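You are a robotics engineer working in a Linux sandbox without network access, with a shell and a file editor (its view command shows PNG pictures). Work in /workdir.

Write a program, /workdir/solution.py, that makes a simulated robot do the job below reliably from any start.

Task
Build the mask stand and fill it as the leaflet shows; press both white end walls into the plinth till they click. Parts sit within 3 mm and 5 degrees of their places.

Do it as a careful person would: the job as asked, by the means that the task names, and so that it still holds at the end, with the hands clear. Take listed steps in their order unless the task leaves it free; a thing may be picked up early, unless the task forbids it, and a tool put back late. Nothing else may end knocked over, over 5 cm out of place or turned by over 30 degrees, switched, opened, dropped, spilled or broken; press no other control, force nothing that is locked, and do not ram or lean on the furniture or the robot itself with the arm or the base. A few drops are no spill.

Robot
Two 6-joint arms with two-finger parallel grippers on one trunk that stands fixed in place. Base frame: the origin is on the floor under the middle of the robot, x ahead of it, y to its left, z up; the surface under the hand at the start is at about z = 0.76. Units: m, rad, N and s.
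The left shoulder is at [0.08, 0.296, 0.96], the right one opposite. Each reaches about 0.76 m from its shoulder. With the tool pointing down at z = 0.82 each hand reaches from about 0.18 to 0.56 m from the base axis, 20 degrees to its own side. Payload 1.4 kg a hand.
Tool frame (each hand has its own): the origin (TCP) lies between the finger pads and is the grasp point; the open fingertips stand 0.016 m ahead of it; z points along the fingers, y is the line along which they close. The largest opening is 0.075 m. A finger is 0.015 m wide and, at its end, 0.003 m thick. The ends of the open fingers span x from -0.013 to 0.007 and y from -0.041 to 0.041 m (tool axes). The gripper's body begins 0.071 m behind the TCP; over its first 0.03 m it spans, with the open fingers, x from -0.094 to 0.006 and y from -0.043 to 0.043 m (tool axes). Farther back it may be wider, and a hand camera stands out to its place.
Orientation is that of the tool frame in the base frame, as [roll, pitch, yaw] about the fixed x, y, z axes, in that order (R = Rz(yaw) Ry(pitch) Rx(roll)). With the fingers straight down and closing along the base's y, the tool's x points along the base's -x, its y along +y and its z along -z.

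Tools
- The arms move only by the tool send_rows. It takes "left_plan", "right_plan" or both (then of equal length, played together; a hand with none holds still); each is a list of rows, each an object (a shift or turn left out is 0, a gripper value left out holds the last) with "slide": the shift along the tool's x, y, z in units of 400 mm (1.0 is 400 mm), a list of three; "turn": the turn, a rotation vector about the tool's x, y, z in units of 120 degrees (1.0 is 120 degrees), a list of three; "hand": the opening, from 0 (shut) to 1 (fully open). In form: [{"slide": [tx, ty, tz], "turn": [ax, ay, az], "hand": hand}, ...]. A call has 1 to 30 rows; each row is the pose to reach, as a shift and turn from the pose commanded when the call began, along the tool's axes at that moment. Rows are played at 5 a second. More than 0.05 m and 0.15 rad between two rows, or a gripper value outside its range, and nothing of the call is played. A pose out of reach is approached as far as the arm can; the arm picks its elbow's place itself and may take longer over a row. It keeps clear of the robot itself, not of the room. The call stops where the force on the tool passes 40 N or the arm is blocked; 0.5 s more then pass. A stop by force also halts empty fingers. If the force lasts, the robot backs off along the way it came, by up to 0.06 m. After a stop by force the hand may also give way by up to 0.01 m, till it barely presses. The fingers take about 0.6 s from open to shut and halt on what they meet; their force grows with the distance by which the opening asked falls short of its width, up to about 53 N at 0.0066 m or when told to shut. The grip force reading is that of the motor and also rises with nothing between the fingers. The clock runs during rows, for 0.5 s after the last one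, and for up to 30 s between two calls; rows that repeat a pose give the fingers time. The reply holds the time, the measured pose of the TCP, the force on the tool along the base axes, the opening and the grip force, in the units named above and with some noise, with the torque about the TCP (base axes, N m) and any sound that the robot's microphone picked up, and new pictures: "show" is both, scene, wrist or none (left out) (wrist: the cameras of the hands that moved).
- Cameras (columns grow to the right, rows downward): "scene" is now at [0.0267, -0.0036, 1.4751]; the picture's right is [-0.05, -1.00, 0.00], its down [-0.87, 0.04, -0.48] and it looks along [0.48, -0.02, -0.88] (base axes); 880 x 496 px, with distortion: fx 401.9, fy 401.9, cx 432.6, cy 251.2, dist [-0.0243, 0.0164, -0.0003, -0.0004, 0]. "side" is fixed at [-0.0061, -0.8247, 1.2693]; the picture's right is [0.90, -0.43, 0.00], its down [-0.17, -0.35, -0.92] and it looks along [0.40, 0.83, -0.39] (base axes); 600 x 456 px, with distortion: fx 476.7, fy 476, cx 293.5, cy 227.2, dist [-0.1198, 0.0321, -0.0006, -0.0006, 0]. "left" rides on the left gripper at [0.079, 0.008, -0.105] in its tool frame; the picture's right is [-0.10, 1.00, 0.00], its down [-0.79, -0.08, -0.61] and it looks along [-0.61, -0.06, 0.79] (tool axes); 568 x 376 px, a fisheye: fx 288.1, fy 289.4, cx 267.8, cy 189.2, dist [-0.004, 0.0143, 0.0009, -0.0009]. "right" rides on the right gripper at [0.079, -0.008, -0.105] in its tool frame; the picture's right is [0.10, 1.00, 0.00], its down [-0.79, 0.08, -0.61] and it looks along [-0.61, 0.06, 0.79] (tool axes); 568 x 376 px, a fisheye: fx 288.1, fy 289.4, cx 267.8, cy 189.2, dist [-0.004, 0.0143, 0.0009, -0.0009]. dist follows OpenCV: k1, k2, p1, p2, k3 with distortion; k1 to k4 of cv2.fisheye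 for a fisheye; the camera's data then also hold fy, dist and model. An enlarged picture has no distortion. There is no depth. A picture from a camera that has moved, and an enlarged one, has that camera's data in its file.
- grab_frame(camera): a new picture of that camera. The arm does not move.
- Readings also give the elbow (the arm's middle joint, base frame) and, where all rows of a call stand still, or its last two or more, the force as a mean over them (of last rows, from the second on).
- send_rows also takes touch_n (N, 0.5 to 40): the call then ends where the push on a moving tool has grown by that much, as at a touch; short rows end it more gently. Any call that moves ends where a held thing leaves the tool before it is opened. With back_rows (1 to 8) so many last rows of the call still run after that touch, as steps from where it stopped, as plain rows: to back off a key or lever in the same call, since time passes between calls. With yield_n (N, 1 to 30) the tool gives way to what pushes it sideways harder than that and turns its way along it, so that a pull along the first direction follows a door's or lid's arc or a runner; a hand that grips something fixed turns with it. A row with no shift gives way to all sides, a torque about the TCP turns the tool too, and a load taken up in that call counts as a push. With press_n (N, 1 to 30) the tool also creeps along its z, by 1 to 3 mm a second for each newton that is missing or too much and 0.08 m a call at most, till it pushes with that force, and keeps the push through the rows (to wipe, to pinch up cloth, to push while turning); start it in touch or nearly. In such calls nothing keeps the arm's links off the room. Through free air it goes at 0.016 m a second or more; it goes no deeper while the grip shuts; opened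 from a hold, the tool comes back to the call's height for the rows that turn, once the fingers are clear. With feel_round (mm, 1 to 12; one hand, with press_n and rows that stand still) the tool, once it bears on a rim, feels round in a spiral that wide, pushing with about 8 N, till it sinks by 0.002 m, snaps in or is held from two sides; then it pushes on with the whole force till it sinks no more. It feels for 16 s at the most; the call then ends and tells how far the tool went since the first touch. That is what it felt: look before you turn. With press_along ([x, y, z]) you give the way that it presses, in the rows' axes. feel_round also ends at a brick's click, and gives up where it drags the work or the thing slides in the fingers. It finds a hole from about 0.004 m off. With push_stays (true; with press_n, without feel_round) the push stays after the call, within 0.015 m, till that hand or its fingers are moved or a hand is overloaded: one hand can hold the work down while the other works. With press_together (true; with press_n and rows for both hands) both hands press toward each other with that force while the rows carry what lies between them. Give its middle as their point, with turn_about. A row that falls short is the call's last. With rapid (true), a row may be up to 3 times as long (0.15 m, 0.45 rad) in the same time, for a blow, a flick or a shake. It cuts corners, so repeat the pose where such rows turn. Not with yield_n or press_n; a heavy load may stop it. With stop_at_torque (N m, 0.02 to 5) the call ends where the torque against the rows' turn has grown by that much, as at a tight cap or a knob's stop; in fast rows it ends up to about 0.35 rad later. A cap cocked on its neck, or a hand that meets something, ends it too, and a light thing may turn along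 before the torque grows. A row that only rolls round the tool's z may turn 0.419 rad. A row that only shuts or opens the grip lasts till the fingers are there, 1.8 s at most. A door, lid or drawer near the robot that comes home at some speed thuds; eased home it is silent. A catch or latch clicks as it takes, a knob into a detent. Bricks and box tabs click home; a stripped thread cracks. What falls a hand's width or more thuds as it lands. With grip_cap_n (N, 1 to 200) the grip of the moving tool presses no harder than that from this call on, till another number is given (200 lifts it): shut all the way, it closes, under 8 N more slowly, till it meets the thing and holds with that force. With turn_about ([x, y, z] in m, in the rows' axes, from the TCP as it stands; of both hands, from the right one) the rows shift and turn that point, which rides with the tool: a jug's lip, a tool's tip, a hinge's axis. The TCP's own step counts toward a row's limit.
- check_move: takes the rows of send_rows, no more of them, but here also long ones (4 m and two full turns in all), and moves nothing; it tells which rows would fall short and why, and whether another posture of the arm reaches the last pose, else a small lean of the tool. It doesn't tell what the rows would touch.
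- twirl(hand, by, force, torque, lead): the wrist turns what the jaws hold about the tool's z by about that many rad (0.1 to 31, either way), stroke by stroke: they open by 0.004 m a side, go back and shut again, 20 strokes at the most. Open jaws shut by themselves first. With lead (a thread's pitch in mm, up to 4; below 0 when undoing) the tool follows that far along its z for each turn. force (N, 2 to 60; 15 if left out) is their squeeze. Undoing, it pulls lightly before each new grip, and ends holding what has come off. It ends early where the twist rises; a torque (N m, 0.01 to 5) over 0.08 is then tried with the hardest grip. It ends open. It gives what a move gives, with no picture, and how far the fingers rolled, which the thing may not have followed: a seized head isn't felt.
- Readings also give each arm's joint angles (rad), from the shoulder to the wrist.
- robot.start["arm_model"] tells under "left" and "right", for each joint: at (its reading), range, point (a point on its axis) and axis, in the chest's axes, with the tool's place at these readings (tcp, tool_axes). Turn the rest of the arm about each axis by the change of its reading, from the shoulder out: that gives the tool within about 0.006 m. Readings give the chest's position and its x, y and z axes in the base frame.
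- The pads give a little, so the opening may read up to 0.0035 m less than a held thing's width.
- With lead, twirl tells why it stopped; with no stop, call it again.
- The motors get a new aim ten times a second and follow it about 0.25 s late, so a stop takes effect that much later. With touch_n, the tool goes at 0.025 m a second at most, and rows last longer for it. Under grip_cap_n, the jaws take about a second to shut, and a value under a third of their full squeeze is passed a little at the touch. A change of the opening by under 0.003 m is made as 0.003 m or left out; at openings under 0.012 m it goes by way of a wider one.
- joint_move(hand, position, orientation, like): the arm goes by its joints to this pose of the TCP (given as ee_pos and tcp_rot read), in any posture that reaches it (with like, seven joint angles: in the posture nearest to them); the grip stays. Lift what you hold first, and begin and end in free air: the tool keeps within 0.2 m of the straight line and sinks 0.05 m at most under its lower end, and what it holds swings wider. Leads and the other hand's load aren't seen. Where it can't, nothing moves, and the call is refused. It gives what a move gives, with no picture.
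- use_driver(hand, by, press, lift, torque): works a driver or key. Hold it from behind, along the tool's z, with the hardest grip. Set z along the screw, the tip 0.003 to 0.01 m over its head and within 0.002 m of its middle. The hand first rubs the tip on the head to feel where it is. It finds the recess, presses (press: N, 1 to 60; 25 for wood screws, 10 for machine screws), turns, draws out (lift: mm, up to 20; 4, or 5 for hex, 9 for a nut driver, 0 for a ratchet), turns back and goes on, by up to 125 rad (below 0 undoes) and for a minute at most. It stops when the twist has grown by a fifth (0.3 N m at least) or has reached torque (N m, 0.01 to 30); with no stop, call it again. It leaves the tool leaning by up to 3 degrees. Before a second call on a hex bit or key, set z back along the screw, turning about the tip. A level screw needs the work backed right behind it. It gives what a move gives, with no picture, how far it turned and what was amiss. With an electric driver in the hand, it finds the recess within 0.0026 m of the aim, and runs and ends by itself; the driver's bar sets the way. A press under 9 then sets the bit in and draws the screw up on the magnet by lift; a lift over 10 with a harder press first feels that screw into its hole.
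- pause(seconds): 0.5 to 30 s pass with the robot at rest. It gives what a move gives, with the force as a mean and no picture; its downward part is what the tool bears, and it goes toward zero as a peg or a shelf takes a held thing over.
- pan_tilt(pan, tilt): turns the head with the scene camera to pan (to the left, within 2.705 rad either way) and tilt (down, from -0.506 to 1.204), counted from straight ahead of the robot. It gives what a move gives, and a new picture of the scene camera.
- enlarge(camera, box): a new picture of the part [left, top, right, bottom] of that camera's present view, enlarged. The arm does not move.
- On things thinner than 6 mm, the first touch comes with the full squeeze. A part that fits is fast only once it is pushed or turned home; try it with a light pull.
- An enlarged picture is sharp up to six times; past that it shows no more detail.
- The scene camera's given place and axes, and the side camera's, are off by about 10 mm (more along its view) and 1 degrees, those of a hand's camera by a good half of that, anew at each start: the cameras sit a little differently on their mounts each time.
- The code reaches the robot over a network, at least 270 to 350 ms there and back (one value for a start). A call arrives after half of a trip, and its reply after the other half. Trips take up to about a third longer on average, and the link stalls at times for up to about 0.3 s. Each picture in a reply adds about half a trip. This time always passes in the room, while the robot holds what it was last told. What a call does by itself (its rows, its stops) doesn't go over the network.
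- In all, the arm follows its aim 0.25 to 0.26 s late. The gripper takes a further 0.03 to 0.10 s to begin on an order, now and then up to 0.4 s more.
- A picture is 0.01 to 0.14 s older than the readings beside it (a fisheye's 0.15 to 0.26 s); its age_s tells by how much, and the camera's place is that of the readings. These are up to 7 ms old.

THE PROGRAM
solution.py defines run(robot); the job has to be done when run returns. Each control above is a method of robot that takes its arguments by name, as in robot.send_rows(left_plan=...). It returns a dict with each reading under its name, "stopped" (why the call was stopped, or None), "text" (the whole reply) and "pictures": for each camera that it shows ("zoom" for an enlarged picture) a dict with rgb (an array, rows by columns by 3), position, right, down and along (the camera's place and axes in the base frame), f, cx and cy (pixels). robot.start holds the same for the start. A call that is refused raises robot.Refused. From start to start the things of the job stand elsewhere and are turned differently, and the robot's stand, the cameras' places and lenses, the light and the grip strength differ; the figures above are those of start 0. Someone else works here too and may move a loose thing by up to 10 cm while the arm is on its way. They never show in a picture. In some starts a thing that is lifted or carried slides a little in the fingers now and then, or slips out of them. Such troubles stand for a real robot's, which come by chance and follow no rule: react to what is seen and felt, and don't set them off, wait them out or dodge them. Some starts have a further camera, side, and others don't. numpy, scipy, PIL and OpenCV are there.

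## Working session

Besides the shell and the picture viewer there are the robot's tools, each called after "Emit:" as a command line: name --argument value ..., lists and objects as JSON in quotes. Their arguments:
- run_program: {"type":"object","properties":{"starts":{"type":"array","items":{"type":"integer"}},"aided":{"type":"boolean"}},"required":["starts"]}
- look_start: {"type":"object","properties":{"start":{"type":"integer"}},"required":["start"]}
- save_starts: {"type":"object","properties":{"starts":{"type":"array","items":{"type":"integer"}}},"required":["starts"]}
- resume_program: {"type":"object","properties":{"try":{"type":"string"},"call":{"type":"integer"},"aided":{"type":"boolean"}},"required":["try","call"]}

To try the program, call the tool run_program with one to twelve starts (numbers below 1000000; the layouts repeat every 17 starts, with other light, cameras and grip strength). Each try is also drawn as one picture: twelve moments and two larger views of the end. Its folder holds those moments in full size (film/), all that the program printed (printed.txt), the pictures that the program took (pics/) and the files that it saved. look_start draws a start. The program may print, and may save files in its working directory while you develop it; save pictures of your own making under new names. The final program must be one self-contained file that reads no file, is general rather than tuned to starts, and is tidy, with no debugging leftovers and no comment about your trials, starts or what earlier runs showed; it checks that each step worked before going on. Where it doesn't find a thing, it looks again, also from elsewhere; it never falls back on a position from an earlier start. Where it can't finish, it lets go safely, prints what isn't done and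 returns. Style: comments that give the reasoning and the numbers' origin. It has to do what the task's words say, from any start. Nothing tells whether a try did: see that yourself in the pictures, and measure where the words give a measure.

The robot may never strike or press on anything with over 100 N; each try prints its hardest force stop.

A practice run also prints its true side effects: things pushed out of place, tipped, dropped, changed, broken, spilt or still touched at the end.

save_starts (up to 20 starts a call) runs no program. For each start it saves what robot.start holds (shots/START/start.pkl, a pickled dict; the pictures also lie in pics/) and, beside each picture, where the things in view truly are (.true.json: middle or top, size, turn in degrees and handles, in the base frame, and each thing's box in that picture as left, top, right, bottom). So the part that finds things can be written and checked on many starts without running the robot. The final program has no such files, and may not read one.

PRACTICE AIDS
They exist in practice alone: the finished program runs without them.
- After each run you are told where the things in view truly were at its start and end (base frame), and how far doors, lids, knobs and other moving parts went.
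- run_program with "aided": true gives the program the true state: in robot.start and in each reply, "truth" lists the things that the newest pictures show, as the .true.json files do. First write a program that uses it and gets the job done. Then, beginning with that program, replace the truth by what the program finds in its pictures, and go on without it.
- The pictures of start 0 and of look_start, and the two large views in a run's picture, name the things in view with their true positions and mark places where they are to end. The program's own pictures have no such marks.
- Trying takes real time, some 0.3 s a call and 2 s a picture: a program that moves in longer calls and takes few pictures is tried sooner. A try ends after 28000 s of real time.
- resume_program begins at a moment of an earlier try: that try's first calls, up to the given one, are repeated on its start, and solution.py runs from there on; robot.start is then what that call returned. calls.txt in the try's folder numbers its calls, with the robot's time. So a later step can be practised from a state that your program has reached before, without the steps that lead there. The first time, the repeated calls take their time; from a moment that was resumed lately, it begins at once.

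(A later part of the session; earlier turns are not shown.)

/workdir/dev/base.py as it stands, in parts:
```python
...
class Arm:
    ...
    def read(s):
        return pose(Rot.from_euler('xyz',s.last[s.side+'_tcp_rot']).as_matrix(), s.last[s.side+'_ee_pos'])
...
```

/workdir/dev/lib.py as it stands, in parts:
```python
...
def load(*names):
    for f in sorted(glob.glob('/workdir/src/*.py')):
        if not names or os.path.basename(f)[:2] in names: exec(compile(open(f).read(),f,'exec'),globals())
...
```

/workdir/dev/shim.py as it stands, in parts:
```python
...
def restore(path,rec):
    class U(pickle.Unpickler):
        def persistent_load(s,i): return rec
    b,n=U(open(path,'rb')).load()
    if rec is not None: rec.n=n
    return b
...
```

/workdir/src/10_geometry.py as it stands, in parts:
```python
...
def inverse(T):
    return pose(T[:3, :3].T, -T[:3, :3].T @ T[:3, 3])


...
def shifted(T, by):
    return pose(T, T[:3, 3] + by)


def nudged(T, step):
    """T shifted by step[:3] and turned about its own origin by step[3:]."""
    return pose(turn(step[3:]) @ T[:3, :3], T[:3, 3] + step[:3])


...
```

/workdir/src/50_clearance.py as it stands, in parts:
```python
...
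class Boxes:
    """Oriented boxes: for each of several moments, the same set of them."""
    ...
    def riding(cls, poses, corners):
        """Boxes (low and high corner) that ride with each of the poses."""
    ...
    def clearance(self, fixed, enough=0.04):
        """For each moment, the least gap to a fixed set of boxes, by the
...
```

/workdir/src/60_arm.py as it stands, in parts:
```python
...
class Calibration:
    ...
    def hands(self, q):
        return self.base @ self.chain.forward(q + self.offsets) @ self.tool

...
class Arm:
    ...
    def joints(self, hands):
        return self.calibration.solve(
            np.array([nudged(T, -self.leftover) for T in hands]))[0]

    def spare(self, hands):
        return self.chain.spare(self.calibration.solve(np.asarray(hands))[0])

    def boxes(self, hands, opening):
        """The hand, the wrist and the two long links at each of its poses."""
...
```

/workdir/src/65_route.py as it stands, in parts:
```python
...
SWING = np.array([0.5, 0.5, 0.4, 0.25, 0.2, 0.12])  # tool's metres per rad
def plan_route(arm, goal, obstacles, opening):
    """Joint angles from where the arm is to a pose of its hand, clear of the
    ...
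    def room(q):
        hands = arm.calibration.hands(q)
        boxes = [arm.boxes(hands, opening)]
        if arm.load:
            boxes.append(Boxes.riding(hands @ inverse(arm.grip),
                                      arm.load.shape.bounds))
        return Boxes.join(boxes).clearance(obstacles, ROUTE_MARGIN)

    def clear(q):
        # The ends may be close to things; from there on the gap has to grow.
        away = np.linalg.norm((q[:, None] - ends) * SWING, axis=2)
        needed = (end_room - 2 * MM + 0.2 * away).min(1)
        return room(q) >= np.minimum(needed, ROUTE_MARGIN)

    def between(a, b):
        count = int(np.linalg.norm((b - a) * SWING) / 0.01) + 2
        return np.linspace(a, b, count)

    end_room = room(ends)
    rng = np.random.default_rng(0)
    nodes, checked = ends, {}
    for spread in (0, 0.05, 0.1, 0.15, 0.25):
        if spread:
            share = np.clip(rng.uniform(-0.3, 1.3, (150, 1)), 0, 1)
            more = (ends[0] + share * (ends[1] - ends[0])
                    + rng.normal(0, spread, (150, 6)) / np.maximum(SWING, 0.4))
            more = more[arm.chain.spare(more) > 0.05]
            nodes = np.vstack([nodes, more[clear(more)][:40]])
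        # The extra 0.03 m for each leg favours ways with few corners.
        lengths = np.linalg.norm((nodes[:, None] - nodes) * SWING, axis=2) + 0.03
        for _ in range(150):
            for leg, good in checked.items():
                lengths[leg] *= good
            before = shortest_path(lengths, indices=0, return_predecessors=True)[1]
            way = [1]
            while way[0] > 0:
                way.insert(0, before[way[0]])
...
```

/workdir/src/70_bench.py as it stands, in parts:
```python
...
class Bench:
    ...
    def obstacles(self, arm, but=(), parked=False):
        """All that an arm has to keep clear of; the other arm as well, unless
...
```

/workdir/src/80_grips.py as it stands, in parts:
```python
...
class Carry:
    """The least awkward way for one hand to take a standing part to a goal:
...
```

```bash
cd /workdir; cat src/80_grips.py src/90_steps.py; cat dev/shim.py dev/lib.py dev/lg.sh
```

```text
# ------------------------------------------------------------------- grips

REACH_MARGIN = 0.07  # rad; the sag and the tremor need about half of it


def grip_choices(shape, leans=(0,)):
    """Ways to take a standing part by its faces from above: the hand's pose
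    in the part's frame when it closes and when it holds, and how awkward
    each is. The hand may slant within the part's plane; a part that is free
    to rock also lets it lean across, and then swings into line."""
    closing, holding, costs = [], [], []
    end = int(shape.high[1] / MM) - 15
    for y in range(-(end // 15) * 15, end + 1, 15):
        for depth in (4, 12, 22, 35):
            if depth > shape.size[2] / MM - 20:
                continue
            point = at(0, y * MM, shape.high[2] - depth * MM)
            for slant in range(-70, 71, 10):
                for side in (-90, 90):
                    turned = spin(X, slant * DEG) @ spin(Z, side * DEG) @ DOWN
                    for lean in leans:
                        closing.append(point @ spin(Y, lean * DEG) @ turned)
                        holding.append(point @ turned)
                        costs.append((slant / 45) ** 2 + (y / 60) ** 2
                                     + ((depth - 18) / 25) ** 2 + (lean / 20) ** 2)
    return np.array(closing), np.array(holding), np.array(costs)


def awkwardness(arm, hands, opening, obstacles, least_gap=1.5 * MM):
    """A cost for each pose of the hand, which grows as it nears the arm's
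    limits or an obstacle, and is infinite where it comes too near."""
    spare = arm.spare(hands)
    cost = np.full(len(hands), np.inf)
    can = np.flatnonzero(spare > REACH_MARGIN)
    for some in np.array_split(can, len(can) // 200 + 1):
        if len(some):
            room = arm.boxes(hands[some], opening).clearance(obstacles, 0.02)
            cost[some] = np.where(room > least_gap, 0.05 / spare[some]
                                  + 4 * MM / np.maximum(room, least_gap), np.inf)
    return cost


def way_out(arm, hand, opening, obstacles, far=0.05):
    """A pose from which the fingers can come in straight, and to which they
    can leave: back along the tool, straight up, or something in between."""
    ends = [shifted(hand, far * unit(up * Z - (1 - up) * hand[:3, 2]))
            for up in (0, 0.35, 0.7, 1)]
    costs = [awkwardness(arm, np.array(line(hand, end, 0.01, 1)), opening,
                         obstacles, -1).sum() for end in ends]
    return ends[np.argmin(costs)]


class Carry:
    """The least awkward way for one hand to take a standing part to a goal:
    the arm, the hand's pose in the part's frame as it closes and as it holds,
    and the goal, turned round if that is allowed and easier."""

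    def __init__(self, bench, part, goals, entry, arms=None):
        rocks = part in bench.bundles
        closing, holding, plain = grip_choices(
            part.shape, (0, -12, 12, -24, 24, -36, 36) if rocks else (0,))
        thick = part.shape.size[0]
        own = Boxes.riding(at(), part.shape.bounds)
        body = corners_of(hand_boxes(thick)[-3:])
        plain[Boxes.riding(holding, body).clearance(own, 0.01) < 5 * MM] = np.inf
        self.cost = np.inf
        for arm in arms or bench.arms:
            obstacles = bench.obstacles(arm, [part], parked=True)
            for goal in goals:
                stops = [(part.T @ closing, thick + 0.02),
                         (at(z=0.025) @ part.T @ closing, thick)]
                stops += [(at(z=z) @ goal @ holding, thick + 0.006)
                          for z in (0, entry / 2, entry + 0.012)]
                costs = plain.copy()
                for hands, _ in stops:
                    costs[arm.spare(hands) < REACH_MARGIN] = np.inf
                order = np.argsort(costs)[:np.isfinite(costs).sum()]
                for some in np.array_split(order, len(order) // 150 + 1):
                    if not len(some) or costs[some[0]] > self.cost:
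                        break
                    total = costs[some] + sum(
                        awkwardness(arm, hands[some], opening, obstacles)
                        for hands, opening in stops) / 2
                    if total.min() < self.cost:
                        k = some[np.argmin(total)]
                        self.cost, self.arm, self.goal = total.min(), arm, goal
                        self.closing, self.holding = closing[k], holding[k]


# -------------------------------------------------------- taking and fitting

BUNDLE_GRIP = 20  # N: holds a bundle of masks without crushing it
CLICK_FORCES = (12, 20, 28, 36)  # N; the robot stops a call at 40


def shows(fit, thing, share=0.5):
    count, found = fit.support(thing)
    return count >= 15 and found >= share


def close_on(bench, arm, part, width):
    """Shut the fingers on a part and make sure that they hold it."""
    arm.set_opening(0, grip_cap_n=BUNDLE_GRIP if part in bench.bundles else 200)
    arm.note(bench.robot.pause(seconds=0.8))
    # The pads give by up to 3.5 mm.
    if not max(width - 5 * MM, 0.4 * MM) < arm.opening < width + 4 * MM:
        raise Trouble(f"the fingers missed the {part.name}")


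def reach_for(bench, arm, part, grip, opening):
    """Bring the open fingers round a part, correcting by the hand's camera."""
    bench.park(bench.other(arm))
    obstacles = bench.obstacles(arm, [part])
    bench.travel(arm, way_out(arm, part.T @ grip, opening, obstacles, 0.065), opening)
    if not shows(bench.look(arm, [part], part.corners), part):
        raise Trouble(f"the {part.name} is not where it was")
    arm.glide(part.T @ grip, 0.008)
    bench.look(arm, [part])
    if apart(arm.hand, part.T @ grip)[0] > 1.5 * MM:
        arm.glide(part.T @ grip)


def take(bench, part, carry):
    arm, thick = carry.arm, part.shape.size[0]
    lean = abs(carry.closing[0, 2])
    reach_for(bench, arm, part, carry.closing, thick + 0.02 + 0.03 * lean)
    close_on(bench, arm, part, thick)
    part.ride_on(None)
    arm.load, arm.grip = part, carry.holding @ inverse(part.T @ carry.closing) @ arm.hand
    arm.grip[0, 3] = 0  # the jaws centre it
    # 25 mm clears the 16 mm blocks that parts stand between.
    arm.glide(shifted(arm.hand, 0.025 * Z), 0.005, tremor=1.5)
    if not shows(bench.look(arm, overhead=part.corners, loose=3), part):
        raise Trouble(f"the {part.name} can't be seen in the hand")


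def height_over(part, goal):
    """How far the higher end of a part's foot is above its goal."""
    ends = np.outer([-1, 1], Y) * part.shape.high[1]
    return apply(inverse(goal) @ part.T, ends)[:, 2].max()


def look_at_stand(bench, arm, part):
    points = np.vstack([part.corners, bench.plinth.corners])
    return bench.look(arm, [bench.plinth], points)


def lower_into(bench, arm, place, entry, mouth):
    """Lower the held part into its place on the plinth. It clears everything
    at `entry` above that place, and meets its close fit at `mouth`."""
    part = arm.load

    def hand_at(height, aside=np.zeros(6)):
        goal = bench.plinth.T @ at(z=height) @ place
        return nudged(goal, aside) @ arm.grip

    def height():
        return height_over(part, bench.plinth.T @ place)

    bench.travel(arm, hand_at(entry + 0.012))
    look_at_stand(bench, arm, part)
    for attempt in range(4):
        arm.glide(hand_at(entry + 0.004), 0.004)
        look_at_stand(bench, arm, part)
        arm.glide(hand_at(entry + 0.003))
        arm.glide(hand_at(mouth - 0.008), 0.0015, tremor=1.5, free=False)
        if height() > mouth - 0.004:
            # It rests on the rim: feel round in a spiral, yawing a little.
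            t = np.linspace(0, 1, 40)
            asides = np.zeros((len(t), 6))
            asides[:, 0], asides[:, 1] = 3 * MM * t * [np.cos(25 * t), np.sin(25 * t)]
            asides[:, 5] = DEG * t * np.sin(37 * t)
            arm.follow(arm.joints([hand_at(mouth - 0.008, aside)
                                   for aside in [*asides, np.zeros(6)]]),
                       tremor=1.5, free=False)
        look_at_stand(bench, arm, part)
        print("height", height() - mouth)
        if height() < mouth - 0.003:
            break
    else:
        raise Trouble(f"the {part.name} does not go in")
    # In stages, so that a jam is noticed before the soft arm pushes hard.
    stages = int(height() / 0.03) + 1
    for stage in np.linspace(height(), -0.003, stages + 1)[1:]:
        arm.glide(hand_at(stage), 0.003, tremor=1.5, free=False)
        print("stage", stage, height())
        if height() > max(stage, 0) + 0.006:
            raise Trouble(f"the {part.name} jams")


def press_home(arm):
    """Press straight down, harder each time, till a click is heard."""
    rest = arm.q
    lever = arm.chain.jacobian(rest).T @ np.r_[-Z, 0, 0, 0] / arm.STIFFNESS
    force, clicked = 0, False
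    for harder in CLICK_FORCES:
        forces = np.r_[np.linspace(force, harder, 3), harder, harder]
        force = harder
        told = arm.play(rest + np.outer(forces, lever))
        clicked = "snap" in told or "click" in told
        if clicked:
            break
    arm.follow(rest + np.outer(np.linspace(force, 0, 4), lever), free=False)
    return clicked


def let_go(bench, arm):
    part, arm.load = arm.load, None
    opening = max(part.shape.size[0] + 0.007, 0.013)
    arm.set_opening(opening)
    away = way_out(arm, arm.hand, opening, bench.obstacles(arm, [part]), 0.06)
    arm.glide(away, 0.006, tremor=1.5)


def install(bench, part):
    places = [part.place] + [part.place @ HALF_TURN] * part.either_way
    carry = Carry(bench, part, [bench.plinth.T @ p for p in places], part.entry)
    if carry.cost == np.inf:
        raise Trouble(f"no hand can take the {part.name} to its place")
    arm, place = carry.arm, inverse(bench.plinth.T) @ carry.goal
    take(bench, part, carry)
    lower_into(bench, arm, place, part.entry, 0.011 if part is bench.rail else part.entry)
    if part in bench.walls and not press_home(arm):
        raise Trouble(f"the {part.name} did not click")
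    let_go(bench, arm)
    part.ride_on(bench.plinth)
    bench.look(arm, [bench.plinth, part], np.vstack([part.corners, bench.plinth.corners]))
    print("placed", gap(place, part.local)[:3] / MM, gap(place, part.local)[3:] / DEG)
"""Development harness: recorder, checkpoints, overlays."""
import sys; sys.path.insert(0,'/workdir/dev')
import lib; lib.load()
from lib import *
import layouts
np.set_printoptions(precision=2,suppress=True,linewidth=200)
class Rec:
    def __init__(s,robot,n=0): s._r=robot; s.start=robot.start; s.Refused=robot.Refused; s.n=n; s.last=robot.start; s.truth=None
    def __getattr__(s,name):
        if name.startswith('_'): raise AttributeError(name)
        def f(**kw):
            s.n+=1; r=getattr(s._r,name)(**kw); s.last=r
            if r.get('truth'): s.truth=r['truth']
            for l in r['text'].split('\n'):
                if any(w in l.lower() for w in('sound','click','thud','stopped','slid','heard')): print(f'  [{s.n}] {l[:200]}')
            return r
        return f
class P(pickle.Pickler):
    def persistent_id(s,o): return 'robot' if isinstance(o,Rec) else None
def save(bench,name):
    with open(f'cp_{name}.pkl','wb') as f: P(f).dump((bench,bench.robot.n))
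    print('checkpoint',name,'call',bench.robot.n)
def restore(path,rec):
    class U(pickle.Unpickler):
        def persistent_load(s,i): return rec
    b,n=U(open(path,'rb')).load()
    if rec is not None: rec.n=n
    return b
def fmt(g): return '[%s | %s]'%(' '.join('%.1f'%x for x in g[:3]/MM),' '.join('%.1f'%x for x in g[3:]/DEG))
def overlay(fit,name):
    ims=[]
    for v in dict.fromkeys(m.view for m in fit.marks):
        im=np.ascontiguousarray(v.rgb.astype(np.uint8))
        for m,s in zip(fit.marks,fit.sure):
            if m.view is v:
                for p,k in zip(m.pixels,s): cv2.circle(im,tuple((p*16).astype(int)),13,(0,255,0) if k>.4 else (255,0,0),-1,cv2.LINE_AA,4)
        ims.append(im)
    if ims:
        h=max(i.shape[0] for i in ims); Image.fromarray(np.hstack([np.pad(i,((0,h-i.shape[0]),(0,0),(0,0))) for i in ims])).save(name+'.jpg',quality=88)
_look=Bench.look
def look(self,arm,*a,**k):
    before=arm.hand; g0=arm.grip; t=time.process_time(); fit=_look(self,arm,*a,**k); n=self.robot.n
    overlay(fit,'o%03d'%n)
    sup=' '.join('%s:%d/%.2f'%(b.name.replace(' ','')[:7],*fit.support(b)) for b in fit.free if b.shape is not None)
    extra=''
    if arm.load and fit.H is not None:
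        i=6*fit.free.index(arm.load); extra=' grip'+fmt(gap(g0,arm.grip))+' sd'+fmt(np.sqrt(np.diag(np.linalg.inv(fit.H)))[i:i+6])
    print(f'  [{n}] look {arm.side[0]} d{fmt(gap(before,arm.hand))} all:%d/%.2f'%fit.support(),sup,extra,'%.1fs'%(time.process_time()-t))
    return fit
Bench.look=look
def from_truth(b,start):
    L=layouts.layout(start%17)
    b.board.T=L['board']; b.blocks.local=np.eye(4); b.plinth.T=L['plinth']; b.walls[0].T=L['wall 1']; b.walls[1].T=L['wall 2']; b.rail.T=L['rail']
    for p in b.panels+b.bundles: p.T=L[p.name]
    b.leaflet.T=L['board']@at(.235,0,-.0105)@LEAFLET_LEAN
def start_no(): return int(os.getcwd().split('start')[-1].split('_')[0])
def boot(robot):
    robot=Rec(robot); b=Bench(robot); from_truth(b,start_no()); b.leaflet.T=None
    for a in b.arms: b.park(a)
    v=b.head_view(apply(b.board.T,[[-.16,-.36,0],[-.16,.36,0],[.3,.4,.1],[.3,-.4,0]]))
    Fit([v],b.things,b.things,[b.head],[Prior(b.head,b.head.T,10,1)],200); f=Fit([v],b.things,b.things,[b.head],[Prior(b.head,b.head.T,2,.3)],50); overlay(f,'head')
    for a,y in ((b.left,.08),(b.right,-.1)):
        H=shifted(b.plinth.T@spin(Y,-25*DEG)@DOWN,[-.08,y,.19]); b.travel(a,H,.075)
        v=b.hand_view(a); m=a.mount; print('mount',b.calibrate_mount(a,v),fmt(gap(m,a.mount)))
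        b.look(a,[b.plinth])
        if a is b.left: b.park(a)
    return b
def brief(n=3000):
    """keep the console short; everything goes to log.txt"""
    import builtins; f=open('log.txt','w'); real=builtins.print
    def p(*a,**k):
        real(*a,file=f,flush=True)
        if a and str(a[0]).startswith('#'): real(*a)
    builtins.print=p
import pickle,glob,json,sys,os,time
from PIL import Image
def load(*names):
    for f in sorted(glob.glob('/workdir/src/*.py')):
        if not names or os.path.basename(f)[:2] in names: exec(compile(open(f).read(),f,'exec'),globals())
def campose(p): return pose(Rotation.from_matrix(np.stack([p['right'],p['down'],p['along']],1)).as_matrix(),p['position'])
def readpic(f):
    p=json.load(open(f[:-4]+'.json')); p['rgb']=np.array(Image.open(f).convert('RGB')); return p
def draw(view,bodies,solids=None,scale=1):
    im=cv2.resize(view.rgb.astype(np.uint8),None,fx=scale,fy=scale,interpolation=cv2.INTER_CUBIC)
    placed=[(b.shape,b.T) for b in (solids or bodies)]
    for b in bodies:
        m=Marks(view,b,placed)
        if not len(m): continue
        o,s=m.edges(3); sure=match(o,s,np.zeros(len(m)),1.0)[1]
        for p,k in zip(m.pixels,sure):
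            cv2.circle(im,tuple((((p+0.5)*scale-0.5)*16).astype(int)),int(14),(0,255,0) if k>0.4 else (255,0,0),-1,cv2.LINE_AA,4)
    return im
from mont import mont
#!/bin/bash
# lg.sh run pattern : compact log
cat /workdir/runs/$1/log.txt | sed 's/ sd\[[^]]*\]//; s/ [0-9.]*s$//' | grep -v checkpoint | cut -c1-170 | sed -n "${2:-1,\$}p"
```

View /workdir/start0/pics/000_scene.png

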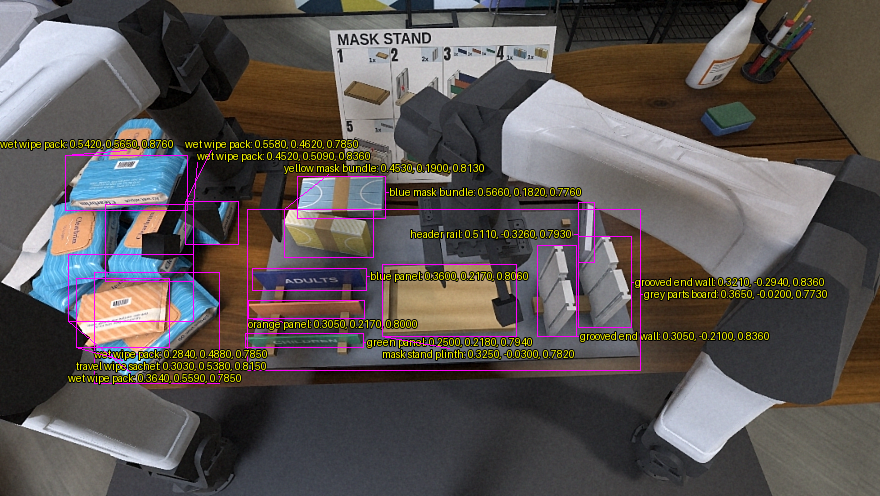

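```bash
cd /workdir; cat dev/layouts.py dev/t12.py dev/mont.py; ls shots | tr '\n' ' '; ls shots/0 shots/0/pics; ls runs/012_start23 | head -80 | tr '\n' ' '; dev/lg.sh 012_start23
```

```text
from lib import *
def truth_pose(t,shape):
    # part frame: x thickness, y length
    yaw=t['yaw']*DEG+(0 if 'wall' in t['name'] else 90*DEG)
    R=spin(Z,yaw)
    if t['tilt']>5:
        if R[0,0]<0: R=spin(Z,yaw+np.pi)
        R=R@spin(Y,t['tilt']*DEG)
    return at(*t['centre'])@R@at(*-shape.middle)
def layout(i):
    seen={}
    for f in glob.glob(f'/workdir/shots/{i}/pics/*.true.json'):
        for t in json.load(open(f))['things']: seen[(t['name'],tuple(t['centre']))]=t
    return things(seen.values())
def things(ts):
    out={}; walls=[]
    for t in ts:
        n=t['name']
        if n=='grey parts board': out['board']=at(t['centre'][0],t['centre'][1],0.7705)
        elif n=='mask stand plinth': out['plinth']=truth_pose(t,PLINTH)
        elif n=='header rail': out['rail']=truth_pose(t,RAIL)
        elif n.endswith('panel'): out[n]=truth_pose(t,PANELS[n.split()[0]])
        elif n.endswith('bundle'): out[n.split()[0]+' bundle']=truth_pose(t,BUNDLES[n.split()[0]])
        elif 'wall' in n: walls.append(truth_pose(t,WALL))
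    for k,w in enumerate(sorted(walls,key=lambda T:-T[1,3])): out[f'wall {k+1}']=w
    return out
SH={'board':BOARD,'plinth':PLINTH,'rail':RAIL,'wall 1':WALL,'wall 2':WALL,**{c+' panel':s for c,s in PANELS.items()},**{c+' bundle':s for c,s in BUNDLES.items()}}
from shim import *
def mk(i):
    class R: 
        start=pickle.load(open(f'/workdir/shots/{i}/start.pkl','rb')); Refused=Exception
    b=Bench(R()); from_truth(b,i); return b
def desc(c,p):
    G=c.holding; z=G[:3,2]; return '%s y%.0f d%.0f sl%.0f cam%+d lean%.0f c%.1f'%(c.arm.side[0],G[1,3]/MM,(p.shape.high[2]-G[2,3])/MM,np.degrees(np.arctan2(z[1],-z[2])),np.sign(G[1,0]),np.degrees(np.arcsin(c.closing[0,2])),c.cost)
if __name__=='__main__':
  for i in map(int,sys.argv[1:]):
    b=mk(i); out=[]; t=time.time()
    for p in b.parts:
        g=b.plinth.T@p.place
        if p.T[2,2]<.9: out.append('lying')
        else:
            c=Carry(b,p,[g]+[g@HALF_TURN]*p.either_way,p.entry)
            out.append(desc(c,p) if c.cost<np.inf else 'NONE')
        p.T=g
    print(i,b.plinth.T[:2,3],' | '.join(out),'%.0fs'%(time.time()-t))
import sys
from PIL import Image
def mont(files,out,cols=2,scale=1):
    ims=[Image.open(f) if isinstance(f,str) else Image.fromarray(f) for f in files]
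    if scale!=1: ims=[i.resize((int(i.width*scale),int(i.height*scale)),Image.LANCZOS) for i in ims]
    w=max(i.width for i in ims); h=max(i.height for i in ims); rows=(len(ims)+cols-1)//cols
    W=Image.new('RGB',(w*cols,h*rows))
    for j,i in enumerate(ims): W.paste(i,((j%cols)*w,(j//cols)*h))
    W.save(out)
if __name__=='__main__': mont(sys.argv[3:],'/workdir/v/a.png',int(sys.argv[1]),float(sys.argv[2]))
0 1 10 11 12 13 14 15 16 2 3 4 5 6 7 8 9 shots/0:
pics
start.pkl

shots/0/pics:
000_left.json
000_left.png
000_left.true.json
000_right.json
000_right.png
000_right.true.json
000_scene.json
000_scene.png
000_scene.true.json
000_side.json
000_side.png
000_side.true.json
calls.txt cp_blue_panel.pkl cp_green_panel.pkl cp_left_wall.pkl cp_orange_panel.pkl cp_right_wall.pkl cp_yellow_bundle.pkl film film.png head.jpg log.txt o010.jpg o016.jpg o019.jpg o021.jpg o027.jpg o031.jpg o034.jpg o038.jpg o046.jpg o050.jpg o052.jpg o057.jpg o060.jpg o063.jpg o067.jpg o076.jpg o082.jpg o084.jpg o089.jpg o093.jpg o096.jpg o100.jpg o108.jpg o111.jpg o113.jpg o119.jpg o123.jpg o126.jpg o130.jpg o138.jpg o142.jpg o144.jpg o150.jpg o154.jpg o157.jpg o161.jpg o169.jpg o172.jpg o174.jpg o180.jpg pics printed.txt solution.py mount 0.9375 [-3.0 0.1 5.7 | -0.2 1.1 -0.3]
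  [10] look l d[-1.8 3.0 0.6 | 2.6 -0.9 -2.0] all:919/0.88 plinth:217/0.94 
mount 0.875 [-1.1 6.6 1.4 | 0.3 0.7 -0.1]
  [16] look r d[-5.3 4.6 5.8 | 3.4 -2.7 -5.1] all:966/0.86 plinth:229/0.94 
== left wall
  [19] look r d[0.2 0.7 -0.2 | 0.2 -0.3 0.1] all:1770/0.86 leftwal:458/0.97 
  [21] look r d[-1.3 0.3 -0.2 | -0.1 0.0 -0.0] all:841/0.90 leftwal:168/0.88 
  [27] look r d[0.2 -0.3 0.0 | -0.0 -0.0 0.1] all:1758/0.87 leftwal:425/0.94  grip[-0.3 0.5 -0.1 | -0.1 0.2 0.1]
  [31] look r d[-2.2 -0.9 -3.7 | -0.2 0.5 0.2] all:1306/0.87 plinth:186/0.95 leftwal:279/0.83  grip[0.3 0.0 -0.0 | -0.1 -0.1 -0.4]
  [34] look r d[0.1 0.0 0.3 | 0.0 -0.0 -0.0] all:1272/0.88 plinth:170/0.96 leftwal:284/0.86  grip[0.1 0.0 0.0 | 0.1 -0.0 -0.1]
  [38] look r d[-0.4 -0.2 -0.5 | -0.1 -0.1 -0.1] all:1184/0.86 plinth:188/0.95 leftwal:261/0.85  grip[-0.2 -0.2 -0.1 | -0.3 0.0 0.2]
height -0.007556342593184523
stage -0.003 0.0021429918114530917
  [41] heard: snap
  [46] look r d[0.5 0.2 1.0 | 0.1 -0.1 -0.0] all:1393/0.92 plinth:260/0.96 leftwal:287/0.95 
placed [-0.14 -0.11  1.22] [0.08 0.13 0.02]
== right wall
  [50] look r d[2.1 -0.8 0.7 | 0.0 -0.1 -0.1] all:1396/0.91 rightwa:516/0.91 
  [52] look r d[-0.4 0.7 0.1 | -0.2 0.1 0.1] all:495/0.88 rightwa:150/0.92 
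  [57] look r d[-0.0 0.1 -0.4 | 0.2 0.0 0.1] all:1175/0.89 rightwa:454/0.90  grip[-0.3 0.2 -0.3 | 0.0 0.2 0.1]
  [60] look r d[0.6 0.4 0.5 | -0.2 -0.1 0.1] all:1940/0.92 plinth:425/0.92 rightwa:306/0.95  grip[0.1 0.2 -0.2 | -0.0 -0.0 -0.2]
  [63] look r d[0.2 -1.0 0.4 | 0.1 0.0 -0.1] all:1911/0.91 plinth:448/0.91 rightwa:306/0.94  grip[0.0 -0.1 0.0 | -0.1 -0.0 -0.0]
  [67] look r d[-0.2 0.3 -1.5 | 0.1 -0.3 0.1] all:1752/0.92 plinth:380/0.97 rightwa:253/0.94  grip[-0.1 0.1 -0.1 | 0.0 0.1 0.1]
height -0.007355379856936735
stage -0.003 0.0012155271043537898
  [71] heard: snap
  [76] look r d[0.8 -0.0 0.2 | -0.0 0.1 -0.1] all:1967/0.93 plinth:392/0.97 rightwa:374/0.96 
placed [-0.42 -0.62  0.88] [0.04 0.12 0.15]
== blue panel
  [82] look l d[4.0 3.0 2.3 | -1.5 0.5 0.4] all:2086/0.88 bluepan:445/0.94 
  [84] look l d[0.6 0.6 0.3 | 0.2 0.2 -0.2] all:347/0.79 bluepan:114/0.86 
  [89] look l d[-0.3 -0.9 -0.4 | 0.0 -0.0 0.1] all:1511/0.86 bluepan:331/0.93  grip[0.2 -0.2 -0.8 | 0.3 -0.2 -0.1]
  [93] look l d[1.8 0.5 -1.3 | 0.6 0.1 0.2] all:1977/0.89 plinth:271/0.92 bluepan:267/0.93  grip[-0.1 -0.4 -0.1 | -0.0 -0.2 0.1]
  [96] look l d[-0.0 0.5 -0.4 | 0.2 0.0 0.1] all:1962/0.89 plinth:271/0.93 bluepan:264/0.93  grip[0.0 0.1 0.1 | 0.1 0.0 -0.0]
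  [100] look l d[-0.9 -0.9 -0.0 | -0.1 -0.1 -0.2] all:1937/0.90 plinth:279/0.94 bluepan:264/0.93  grip[-0.0 0.0 -0.0 | -0.1 -0.0 -0.0]
height -0.008078451294647543
  [101] heard: pop
stage 0.08019116152901434 0.07992740117457497
stage 0.05246077435267623 0.051806439131320034
stage 0.024730387176338117 0.022319102489505877
  [104] heard: pop
stage -0.003 0.005080104879800397
  [108] look l d[0.0 0.6 0.4 | -0.1 0.0 0.0] all:1832/0.87 plinth:254/0.95 bluepan:212/0.95 
placed [-0.33 -1.2   3.1 ] [ 0.53 -0.42  0.36]
== orange panel
  [111] look l d[-0.6 -1.3 -0.3 | -0.4 -0.2 0.0] all:1854/0.92 orangep:485/0.98 
  [113] look l d[0.2 -0.5 0.2 | -0.1 -0.0 0.0] all:483/0.84 orangep:151/0.96 
  [119] look l d[-0.2 -0.3 -0.1 | 0.1 0.1 -0.1] all:1453/0.91 orangep:364/0.94  grip[0.1 -0.9 -1.4 | 0.0 -0.1 0.3]
  [123] look l d[-1.1 -1.9 -0.9 | 0.2 -0.3 0.0] all:2012/0.86 plinth:253/0.78 orangep:343/0.93  grip[-0.3 -0.3 -0.8 | -0.1 -0.3 -0.1]
  [126] look l d[0.4 1.3 -0.3 | 0.1 0.1 0.1] all:2044/0.86 plinth:259/0.79 orangep:347/0.92  grip[0.0 -0.0 0.2 | -0.0 0.0 0.0]
  [130] look l d[0.4 -0.7 -0.1 | -0.3 0.1 -0.1] all:2019/0.87 plinth:265/0.79 orangep:338/0.92  grip[0.1 -0.0 0.2 | -0.1 0.0 0.0]
height -0.010199293422704231
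stage 0.07860052993297183 0.07942896131539508
stage 0.051400353288647886 0.0526219074943723
stage 0.024200176644323945 0.024162951914838634
stage -0.003 0.0013294960420648305
  [138] look l d[0.1 -0.0 1.1 | 0.4 0.0 -0.1] all:1827/0.86 plinth:393/0.92 orangep:286/0.97 
placed [ 0.03 -0.19  0.55] [ 0.48 -0.32  0.23]
== green panel
  [142] look l d[-0.9 0.3 -1.2 | -0.3 -0.2 0.1] all:1425/0.90 greenpa:481/0.95 
  [144] look l d[0.6 -1.2 0.7 | 0.0 0.1 -0.0] all:464/0.86 greenpa:148/0.94 
  [150] look l d[0.4 0.8 0.6 | 0.4 -0.0 -0.1] all:1164/0.89 greenpa:348/0.94  grip[-0.0 -1.6 -1.2 | 0.0 0.0 0.2]
  [154] look l d[-0.2 -1.2 -0.2 | 0.2 -0.0 -0.1] all:1760/0.88 plinth:200/0.92 greenpa:406/0.96  grip[-0.0 -0.5 0.1 | -0.4 0.0 0.0]
  [157] look l d[-1.0 -0.7 0.3 | 0.1 -0.1 -0.0] all:1752/0.90 plinth:213/0.96 greenpa:406/0.94  grip[0.0 -0.0 -0.2 | 0.1 -0.1 0.0]
  [161] look l d[0.7 -0.1 -0.4 | 0.1 -0.0 0.0] all:1725/0.88 plinth:220/0.88 greenpa:381/0.92  grip[0.1 0.0 -0.1 | 0.1 0.1 0.1]
height -0.008930528263059845
stage 0.07955210380270512 0.08007215570315884
stage 0.05203473586847008 0.05151911090569406
stage 0.024517367934235035 0.025082616134128398
stage -0.003 0.001066590547488699
  [169] look l d[0.8 1.3 1.1 | -0.4 0.1 -0.1] all:1651/0.87 plinth:270/0.92 greenpa:276/0.98 
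placed [ 0.92 -1.22  0.68] [ 0.19 -0.46  0.12]
== yellow bundle
  [172] look l d[2.2 -1.0 1.1 | -0.0 0.4 -0.0] all:1518/0.80 yellowb:293/0.89 
  [174] look l d[-1.7 -1.6 -0.5 | 0.6 -0.6 0.0] all:442/0.70 yellowb:145/0.85 
  [180] look l d[0.8 1.2 1.3 | 0.6 0.4 0.3] all:1214/0.82 yellowb:324/0.85  grip[-0.1 -1.0 0.2 | -0.1 -0.4 0.0]
# yellow bundle the left arm finds no clear way
```

View /workdir/runs/012_start23/o180.jpg

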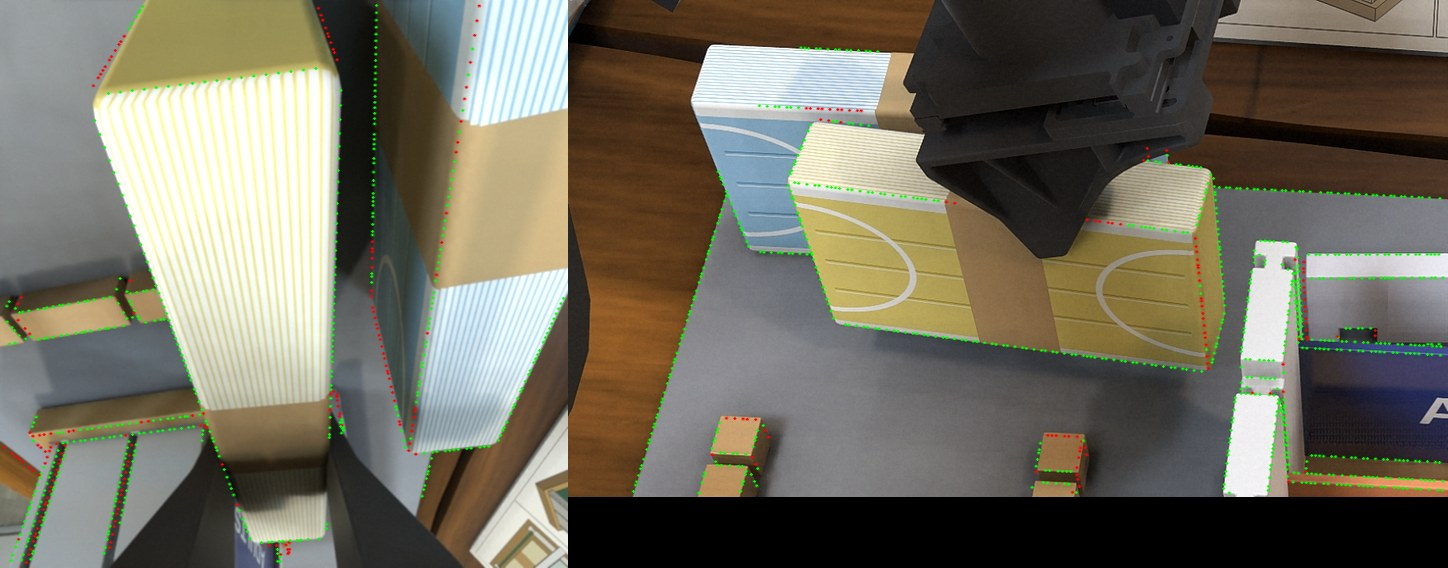

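```bash
cd /workdir; tail -c 2500 runs/012_start23/printed.txt; sed -n 96,108p runs/012_start23/calls.txt | cut -c1-200
cat > dev/t13.py <<'E'
from shim import *
b=restore('/workdir/runs/012_start23/cp_yellow_bundle.pkl',None)
p=b.bundles[0]
c=Carry(b,p,[b.plinth.T@p.place,b.plinth.T@p.place@HALF_TURN],p.entry)
arm=c.arm; print(arm.side,c.cost,c.holding)
arm.leftover*=0
arm.q=arm.joints([at(z=.025)@p.T@c.closing])[0]; arm.load=p; arm.grip=c.holding; arm.opening=.032
goal=at(z=p.entry+.012)@c.goal@c.holding
print(arm.q,arm.joints([goal]))
ob=b.obstacles(arm)
q=np.vstack([arm.q,arm.joints([goal])]); H=arm.calibration.hands(q)
print(arm.boxes(H,.032).clearance(ob),Boxes.riding(H@inverse(arm.grip),p.shape.bounds).clearance(ob))
print(plan_route(arm,goal,ob,.032))
E
cd dev; python3 t13.py
```

```text
# yellow bundle the left arm finds no clear way
96 235.2 s enlarge
97 238.9 s send_rows
98 243.6 s send_rows
99 243.9 s enlarge
100 244.5 s enlarge
101 250.1 s send_rows
102 255.2 s send_rows
103 260.0 s send_rows
104 264.8 s send_rows
105 266.5 s send_rows
106 271.5 s send_rows
107 271.8 s enlarge
108 272.5 s enlarge
left 1.977538258156002 [[-0.   -1.    0.    0.  ]
 [-0.94  0.    0.34  0.01]
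 [-0.34  0.   -0.94  0.08]
 [ 0.    0.    0.    1.  ]]
[ 0.27  0.9   0.93  1.25  1.23 -1.34] [[ 0.77  0.81  0.81  1.28  1.32 -0.73]]
[0.02 0.04] [0.02 0.01]Traceback (most recent call last):
  File "/workdir/dev/t13.py", line 13, in <module>
    print(plan_route(arm,goal,ob,.032))
          ~~~~~~~~~~^^^^^^^^^^^^^^^^^^
  File "/workdir/src/65_route.py", line 60, in plan_route
    raise Trouble(f"the {arm.side} arm finds no clear way")
lib.Trouble: the left arm finds no clear way
```

```bash
cd /workdir/dev; cat > t14.py <<'E'
from shim import *
for i in range(17):
    seen={}
    for f in glob.glob(f'/workdir/shots/{i}/pics/*.true.json'):
        for t in json.load(open(f))['things']: seen[(t['name'],tuple(t['centre']))]=t
    bd=[t for t in seen.values() if t['name']=='grey parts board'][0]['centre']
    s=f'{i} board {bd[0]:.3f} {bd[1]:.3f} | '
    for t in sorted(seen.values(),key=lambda t:t['name']):
        if any(w in t['name'] for w in('bundle','rail')):
            c=np.array(t['centre'])-[bd[0],bd[1],.7705]
            s+=f"{t['name'][:4]} ({c[0]*1e3:.0f},{c[1]*1e3:.0f},{c[2]*1e3:.0f}) y{t['yaw']:.0f} t{t['tilt']:.0f} | "
        if 'leaflet' in t['name']: lf=f"leaf ({(t['centre'][0]-bd[0])*1e3:.0f},{(t['centre'][1]-bd[1])*1e3:.0f})"
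    print(s,lf)
E
python3 t14.py
```

```text
Traceback (most recent call last):
  File "/workdir/dev/t14.py", line 13, in <module>
    print(s,lf)
            ^^
NameError: name 'lf' is not defined. Did you mean: 'f'?
```

```bash
cd /workdir/dev; sed -i 's/print(s,lf)/print(s)/' t14.py; python3 t14.py; python3 -c "
import json
for t in json.load(open('/workdir/shots/12/pics/000_scene.true.json'))['things']: print({k:v for k,v in t.items() if k!='box'})" | cut -c1-200
```

```text
0 board 0.365 -0.020 | blue (201,202,6) y-90 t90 | head (146,-306,23) y-16 t0 | yell (88,210,42) y-103 t0 | 
1 board 0.415 -0.020 | blue (131,266,46) y93 t0 | head (111,0,23) y-120 t0 | yell (62,283,42) y-106 t0 | 
2 board 0.465 0.030 | blue (138,293,46) y-112 t0 | head (44,-314,23) y-179 t0 | yell (152,14,42) y60 t0 | 
3 board 0.415 0.030 | blue (143,294,46) y-98 t0 | head (191,-93,-4) y85 t90 | yell (80,26,42) y75 t0 | 
4 board 0.515 0.030 | blue (138,137,46) y68 t0 | head (-154,-174,23) y91 t0 | yell (58,235,42) y-90 t0 | 
5 board 0.415 -0.020 | blue (205,192,12) y-102 t96 | head (105,-210,23) y-90 t0 | yell (58,235,42) y-90 t0 | 
6 board 0.465 -0.020 | blue (122,235,46) y-90 t0 | head (88,-31,23) y-86 t0 | yell (62,195,42) y85 t0 | 
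7 board 0.365 -0.020 | blue (138,220,46) y50 t0 | head (-5,-317,23) y177 t0 | yell (103,-56,42) y-137 t0 | 
8 board 0.465 -0.070 | blue (144,138,46) y-106 t0 | head (188,-198,-4) y87 t90 | yell (75,281,42) y-91 t0 | 
9 board 0.465 -0.120 | blue (147,209,46) y71 t0 | head (76,-160,23) y-94 t0 | yell (138,0,42) y92 t0 | 
10 board 0.465 -0.070 | blue (146,133,46) y93 t0 | head (-140,-204,23) y-92 t0 | yell (58,235,42) y-90 t0 | 
11 board 0.515 -0.070 | blue (122,235,46) y-90 t0 | head (183,-114,3) y106 t98 | yell (61,289,42) y97 t0 | 
12 board 0.415 -0.020 | blue (84,238,46) y-111 t0 | head (192,-201,-4) y85 t90 | yell (197,41,14) y-91 t79 | 
13 board 0.365 0.030 | blue (205,241,20) y87 t70 | head (48,-278,23) y92 t0 | yell (82,214,42) y69 t0 | 
14 board 0.365 -0.020 | blue (124,100,46) y75 t0 | head (44,-313,23) y-85 t0 | yell (135,288,42) y83 t0 | 
15 board 0.515 0.080 | blue (139,325,46) y-85 t0 | head (20,-338,23) y-14 t0 | yell (193,50,19) y-90 t69 | 
16 board 0.365 0.080 | blue (224,292,12) y-114 t94 | head (197,-232,-4) y82 t90 | yell (58,235,42) y-90 t0 | 
{'name': 'green panel', 'centre': [0.3, 0.217, 0.794], 'size': [0.189, 0.004, 0.046], 'yaw': -90.0, 'tilt': 0, 'foot_top_z': [0.771, 0.817]}
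{'name': 'orange panel', 'centre': [0.355, 0.217, 0.8], 'size': [0.189, 0.004, 0.058], 'yaw': -90.0, 'tilt': 0, 'foot_top_z': [0.771, 0.829]}
{'name': 'blue panel', 'centre': [0.41, 0.217, 0.806], 'size': [0.189, 0.004, 0.07], 'yaw': -90.0, 'tilt': 0, 'foot_top_z': [0.771, 0.841]}
{'name': 'yellow mask bundle', 'centre': [0.612, 0.021, 0.784], 'size': [0.15, 0.032, 0.085], 'yaw': -91.0, 'tilt': 79, 'foot_top_z': [0.76, 0.808]}
{'name': 'blue mask bundle', 'centre': [0.499, 0.218, 0.817], 'size': [0.175, 0.032, 0.092], 'yaw': -111.0, 'tilt': 0, 'foot_top_z': [0.771, 0.863]}
{'name': 'header rail', 'centre': [0.607, -0.221, 0.766], 'size': [0.236, 0.012, 0.044], 'yaw': 85.0, 'tilt': 90, 'foot_top_z': [0.76, 0.772]}
{'name': 'grooved end wall', 'centre': [0.355, -0.21, 0.836], 'size': [0.014, 0.112, 0.13], 'yaw': -90.0, 'tilt': 0, 'foot_top_z': [0.771, 0.901]}
{'name': 'grooved end wall', 'centre': [0.355, -0.295, 0.836], 'size': [0.014, 0.112, 0.13], 'yaw': -90.0, 'tilt': 0, 'foot_top_z': [0.771, 0.901]}
{'name': 'mask stand plinth', 'centre': [0.375, -0.03, 0.782], 'size': [0.232, 0.128, 0.022], 'yaw': -90.0, 'tilt': 0, 'foot_top_z': [0.771, 0.793]}
{'name': 'grey parts board', 'centre': [0.415, -0.02, 0.773], 'size': [0.68, 0.31, 0.027], 'yaw': -90.0, 'tilt': 0, 'foot_top_z': [0.76, 0.787]}
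{'name': 'wet wipe pack', 'centre': [0.334, 0.488, 0.785], 'size': [0.192, 0.1, 0.05], 'yaw': -40.0, 'tilt': 0, 'foot_top_z': [0.76, 0.81]}
{'name': 'kitchen scale tare button', 'centre': [0.554, -0.555, 0.779], 'handles': [[0.554, -0.555, 0.781]], 'moves': 'slides', 'axis': [0.0, 0.0, -1.0], 'now': -0.0, 'shut_open': [0.0, 0.002]}
{'name': 'travel wipe sachet', 'centre': [0.353, 0.538, 0.815], 'size': [0.144, 0.1, 0.012], 'yaw': -78.0, 'tilt': 180, 'foot_top_z': [0.809, 0.822]}
{'name': 'wet wipe pack', 'centre': [0.502, 0.509, 0.836], 'size': [0.192, 0.1, 0.05], 'yaw': -7.0, 'tilt': 4, 'foot_top_z': [0.805, 0.866]}
{'name': 'wet wipe pack', 'centre': [0.414, 0.559, 0.785], 'size': [0.192, 0.1, 0.05], 'yaw': -37.0, 'tilt': 0, 'foot_top_z': [0.76, 0.809]}
{'name': 'kitchen scale', 'centre': [0.64, -0.5, 0.769], 'size': [0.17, 0.22, 0.018], 'yaw': -90.0, 'tilt': 0, 'foot_top_z': [0.76, 0.778]}
```

```bash
cd /workdir; python3 - <<'E'
s=open('src/65_route.py').read()
old=s[s.index("    end_room = room(ends)"):s.index("        # The extra 0.03 m")]
new='''    def postures(spread, count=150):
        """Poses above the straight way, and postures scattered round them."""
        start = arm.hand
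        shares = np.clip(rng.uniform(-0.5, 1.5, count), 0, 1)
        hands = [shifted(nudged(start, share * gap(start, goal)), lift * Z)
                 for share, lift in zip(shares, rng.uniform(0, 0.22, count))]
        q = arm.joints(hands)
        lost = arm.chain.spare(q) < 0
        q[lost] = ends[0] + np.outer(shares[lost], ends[1] - ends[0])
        q += rng.normal(0, spread, q.shape) / np.maximum(SWING, 0.4)
        return q[arm.chain.spare(q) > 0.05]

    end_room = room(ends)
    rng = np.random.default_rng(0)
    nodes, checked = ends, {}
    for spread in (0, 0.01, 0.04, 0.08, 0.15, 0.25):
        if spread:
            more = postures(spread)
            nodes = np.vstack([nodes, more[clear(more)][:40]])
'''
s=s.replace(old,new)
open('src/65_route.py','w').write(s)
E
cd dev; time python3 t13.py; for r in 012_start1 012_start9; do echo; ./lg.sh $r | grep -v "look" | tr '\n' ';' | cut -c1-1500; done; ./lg.sh 012_start1 | sed -n '18,45p'
```

```text
left 1.977538258156002 [[-0.   -1.    0.    0.  ]
 [-0.94  0.    0.34  0.01]
 [-0.34  0.   -0.94  0.08]
 [ 0.    0.    0.    1.  ]]
[ 0.27  0.9   0.93  1.25  1.23 -1.34] [[ 0.77  0.81  0.81  1.28  1.32 -0.73]]
[0.02 0.04] [0.02 0.01]

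mount 0.8375 [-6.1 -1.0 -2.8 | -0.3 1.1 -0.1];mount 0.9875 [-8.9 -0.4 0.8 | 0.3 1.1 0.4];== left wall;height -0.007799149547096211;stage -0.003 0.00338839337117808;  [42] heard: snap;placed [ 0.72 -0.01  0.4 ] [ 0.03 -0.08 -0.15];== right wall;height 0.0009208988329320721;height 0.0011422638742413973;height 0.002512521790066896;height 0.0009405534013342109;# right wall the right wall does not go in;

mount 0.9625 [-9.3 -0.3 6.7 | -0.3 1.4 0.1];mount 0.948051948051948 [-7.6 2.4 10.5 | -0.1 1.3 0.2];== left wall;height -0.007662100891139636;stage -0.003 0.0019386457599544365;  [41] heard: snap;placed [1.21 0.32 0.26] [ 0.1  -0.23  0.03];== right wall;height -0.007008164417809604;stage -0.003 0.0017962641063362255;  [71] heard: snap;placed [ 0.41 -0.4   0.43] [ 0.01 -0.07  0.06];== blue panel;  [94] heard: pop;  [97] heard: snap;height -0.006286391714602116;  [101] heard: pop;stage 0.08153520621404842 0.08115055882686209;stage 0.053356804142698944 0.05414392769443537;stage 0.02517840207134947 0.02761134110075523;stage -0.003 0.001226769390918003;placed [ 0.99 -0.82  0.32] [ 0.09 -0.37  0.14];== orange panel;height -0.007977245897831775;stage 0.08026706557662618 0.08061276152241317;stage 0.052511377051084114 0.05469650125378174;stage 0.024755688525542052 0.026364932172176753;  [134] heard: pop;stage -0.003 0.010032237067157196;# orange panel the orange panel jams;
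  [51] look r d[-0.2 1.3 -0.5 | -0.0 -0.1 -0.1] all:1276/0.90 rightwa:562/0.90 
  [53] look r d[0.8 -0.8 -0.5 | 0.4 -0.0 0.0] all:493/0.92 rightwa:237/0.94 
  [58] look r d[-0.5 0.8 0.8 | -0.3 0.2 -0.2] all:1107/0.87 rightwa:511/0.87  grip[0.1 -0.8 1.5 | 0.1 0.5 0.3]
  [61] look r d[0.3 -0.3 0.6 | 0.0 -0.1 0.0] all:1738/0.91 plinth:393/0.93 rightwa:319/0.89  grip[-0.2 0.3 -0.7 | -0.1 -0.1 -0.0]
  [64] look r d[-0.2 -0.0 -0.1 | 0.0 0.0 0.0] all:1730/0.91 plinth:395/0.94 rightwa:319/0.91  grip[-0.0 0.0 0.0 | 0.0 0.0 0.0]
  [70] look r d[0.4 -0.5 0.6 | -0.0 -0.2 -0.1] all:1710/0.91 plinth:377/0.96 rightwa:313/0.90  grip[-0.0 0.1 -0.2 | 0.0 0.0 -0.0]
height 0.0009208988329320721
  [73] look r d[-0.2 0.5 -0.6 | 0.1 0.2 0.1] all:1703/0.91 plinth:364/0.97 rightwa:325/0.89  grip[0.1 -0.2 0.3 | 0.0 -0.0 -0.1]
  [79] look r d[0.3 -1.0 1.1 | -0.0 0.0 -0.2] all:1751/0.91 plinth:438/0.92 rightwa:304/0.88  grip[-0.2 0.2 -0.4 | 0.0 -0.0 -0.0]
height 0.0011422638742413973
  [82] look r d[-0.3 1.2 -1.0 | 0.0 0.1 0.2] all:1798/0.91 plinth:416/0.94 rightwa:355/0.87  grip[0.2 -0.2 0.3 | 0.0 0.1 -0.2]
  [88] look r d[0.4 -0.9 0.7 | 0.0 -0.2 -0.2] all:1721/0.91 plinth:388/0.97 rightwa:304/0.87  grip[-0.2 0.1 -0.4 | 0.1 -0.1 0.2]
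height 0.002512521790066896
  [91] look r d[-0.2 0.5 -1.1 | -0.0 0.1 0.1] all:1754/0.92 plinth:411/0.97 rightwa:307/0.88  grip[-0.0 0.1 -0.2 | -0.0 -0.0 -0.0]
  [97] look r d[0.1 -0.6 0.8 | -0.2 -0.2 -0.1] all:1730/0.91 plinth:403/0.96 rightwa:305/0.88  grip[0.0 -0.1 0.2 | -0.0 0.0 0.0]
height 0.0009405534013342109
# right wall the right wall does not go inTraceback (most recent call last):
  File "/workdir/dev/t13.py", line 13, in <module>
    print(plan_route(arm,goal,ob,.032))
          ~~~~~~~~~~^^^^^^^^^^^^^^^^^^
  File "/workdir/src/65_route.py", line 69, in plan_route
    raise Trouble(f"the {arm.side} arm finds no clear way")
lib.Trouble: the left arm finds no clear way

real	0m1.417s
user	0m1.450s
sys	0m0.093s
```

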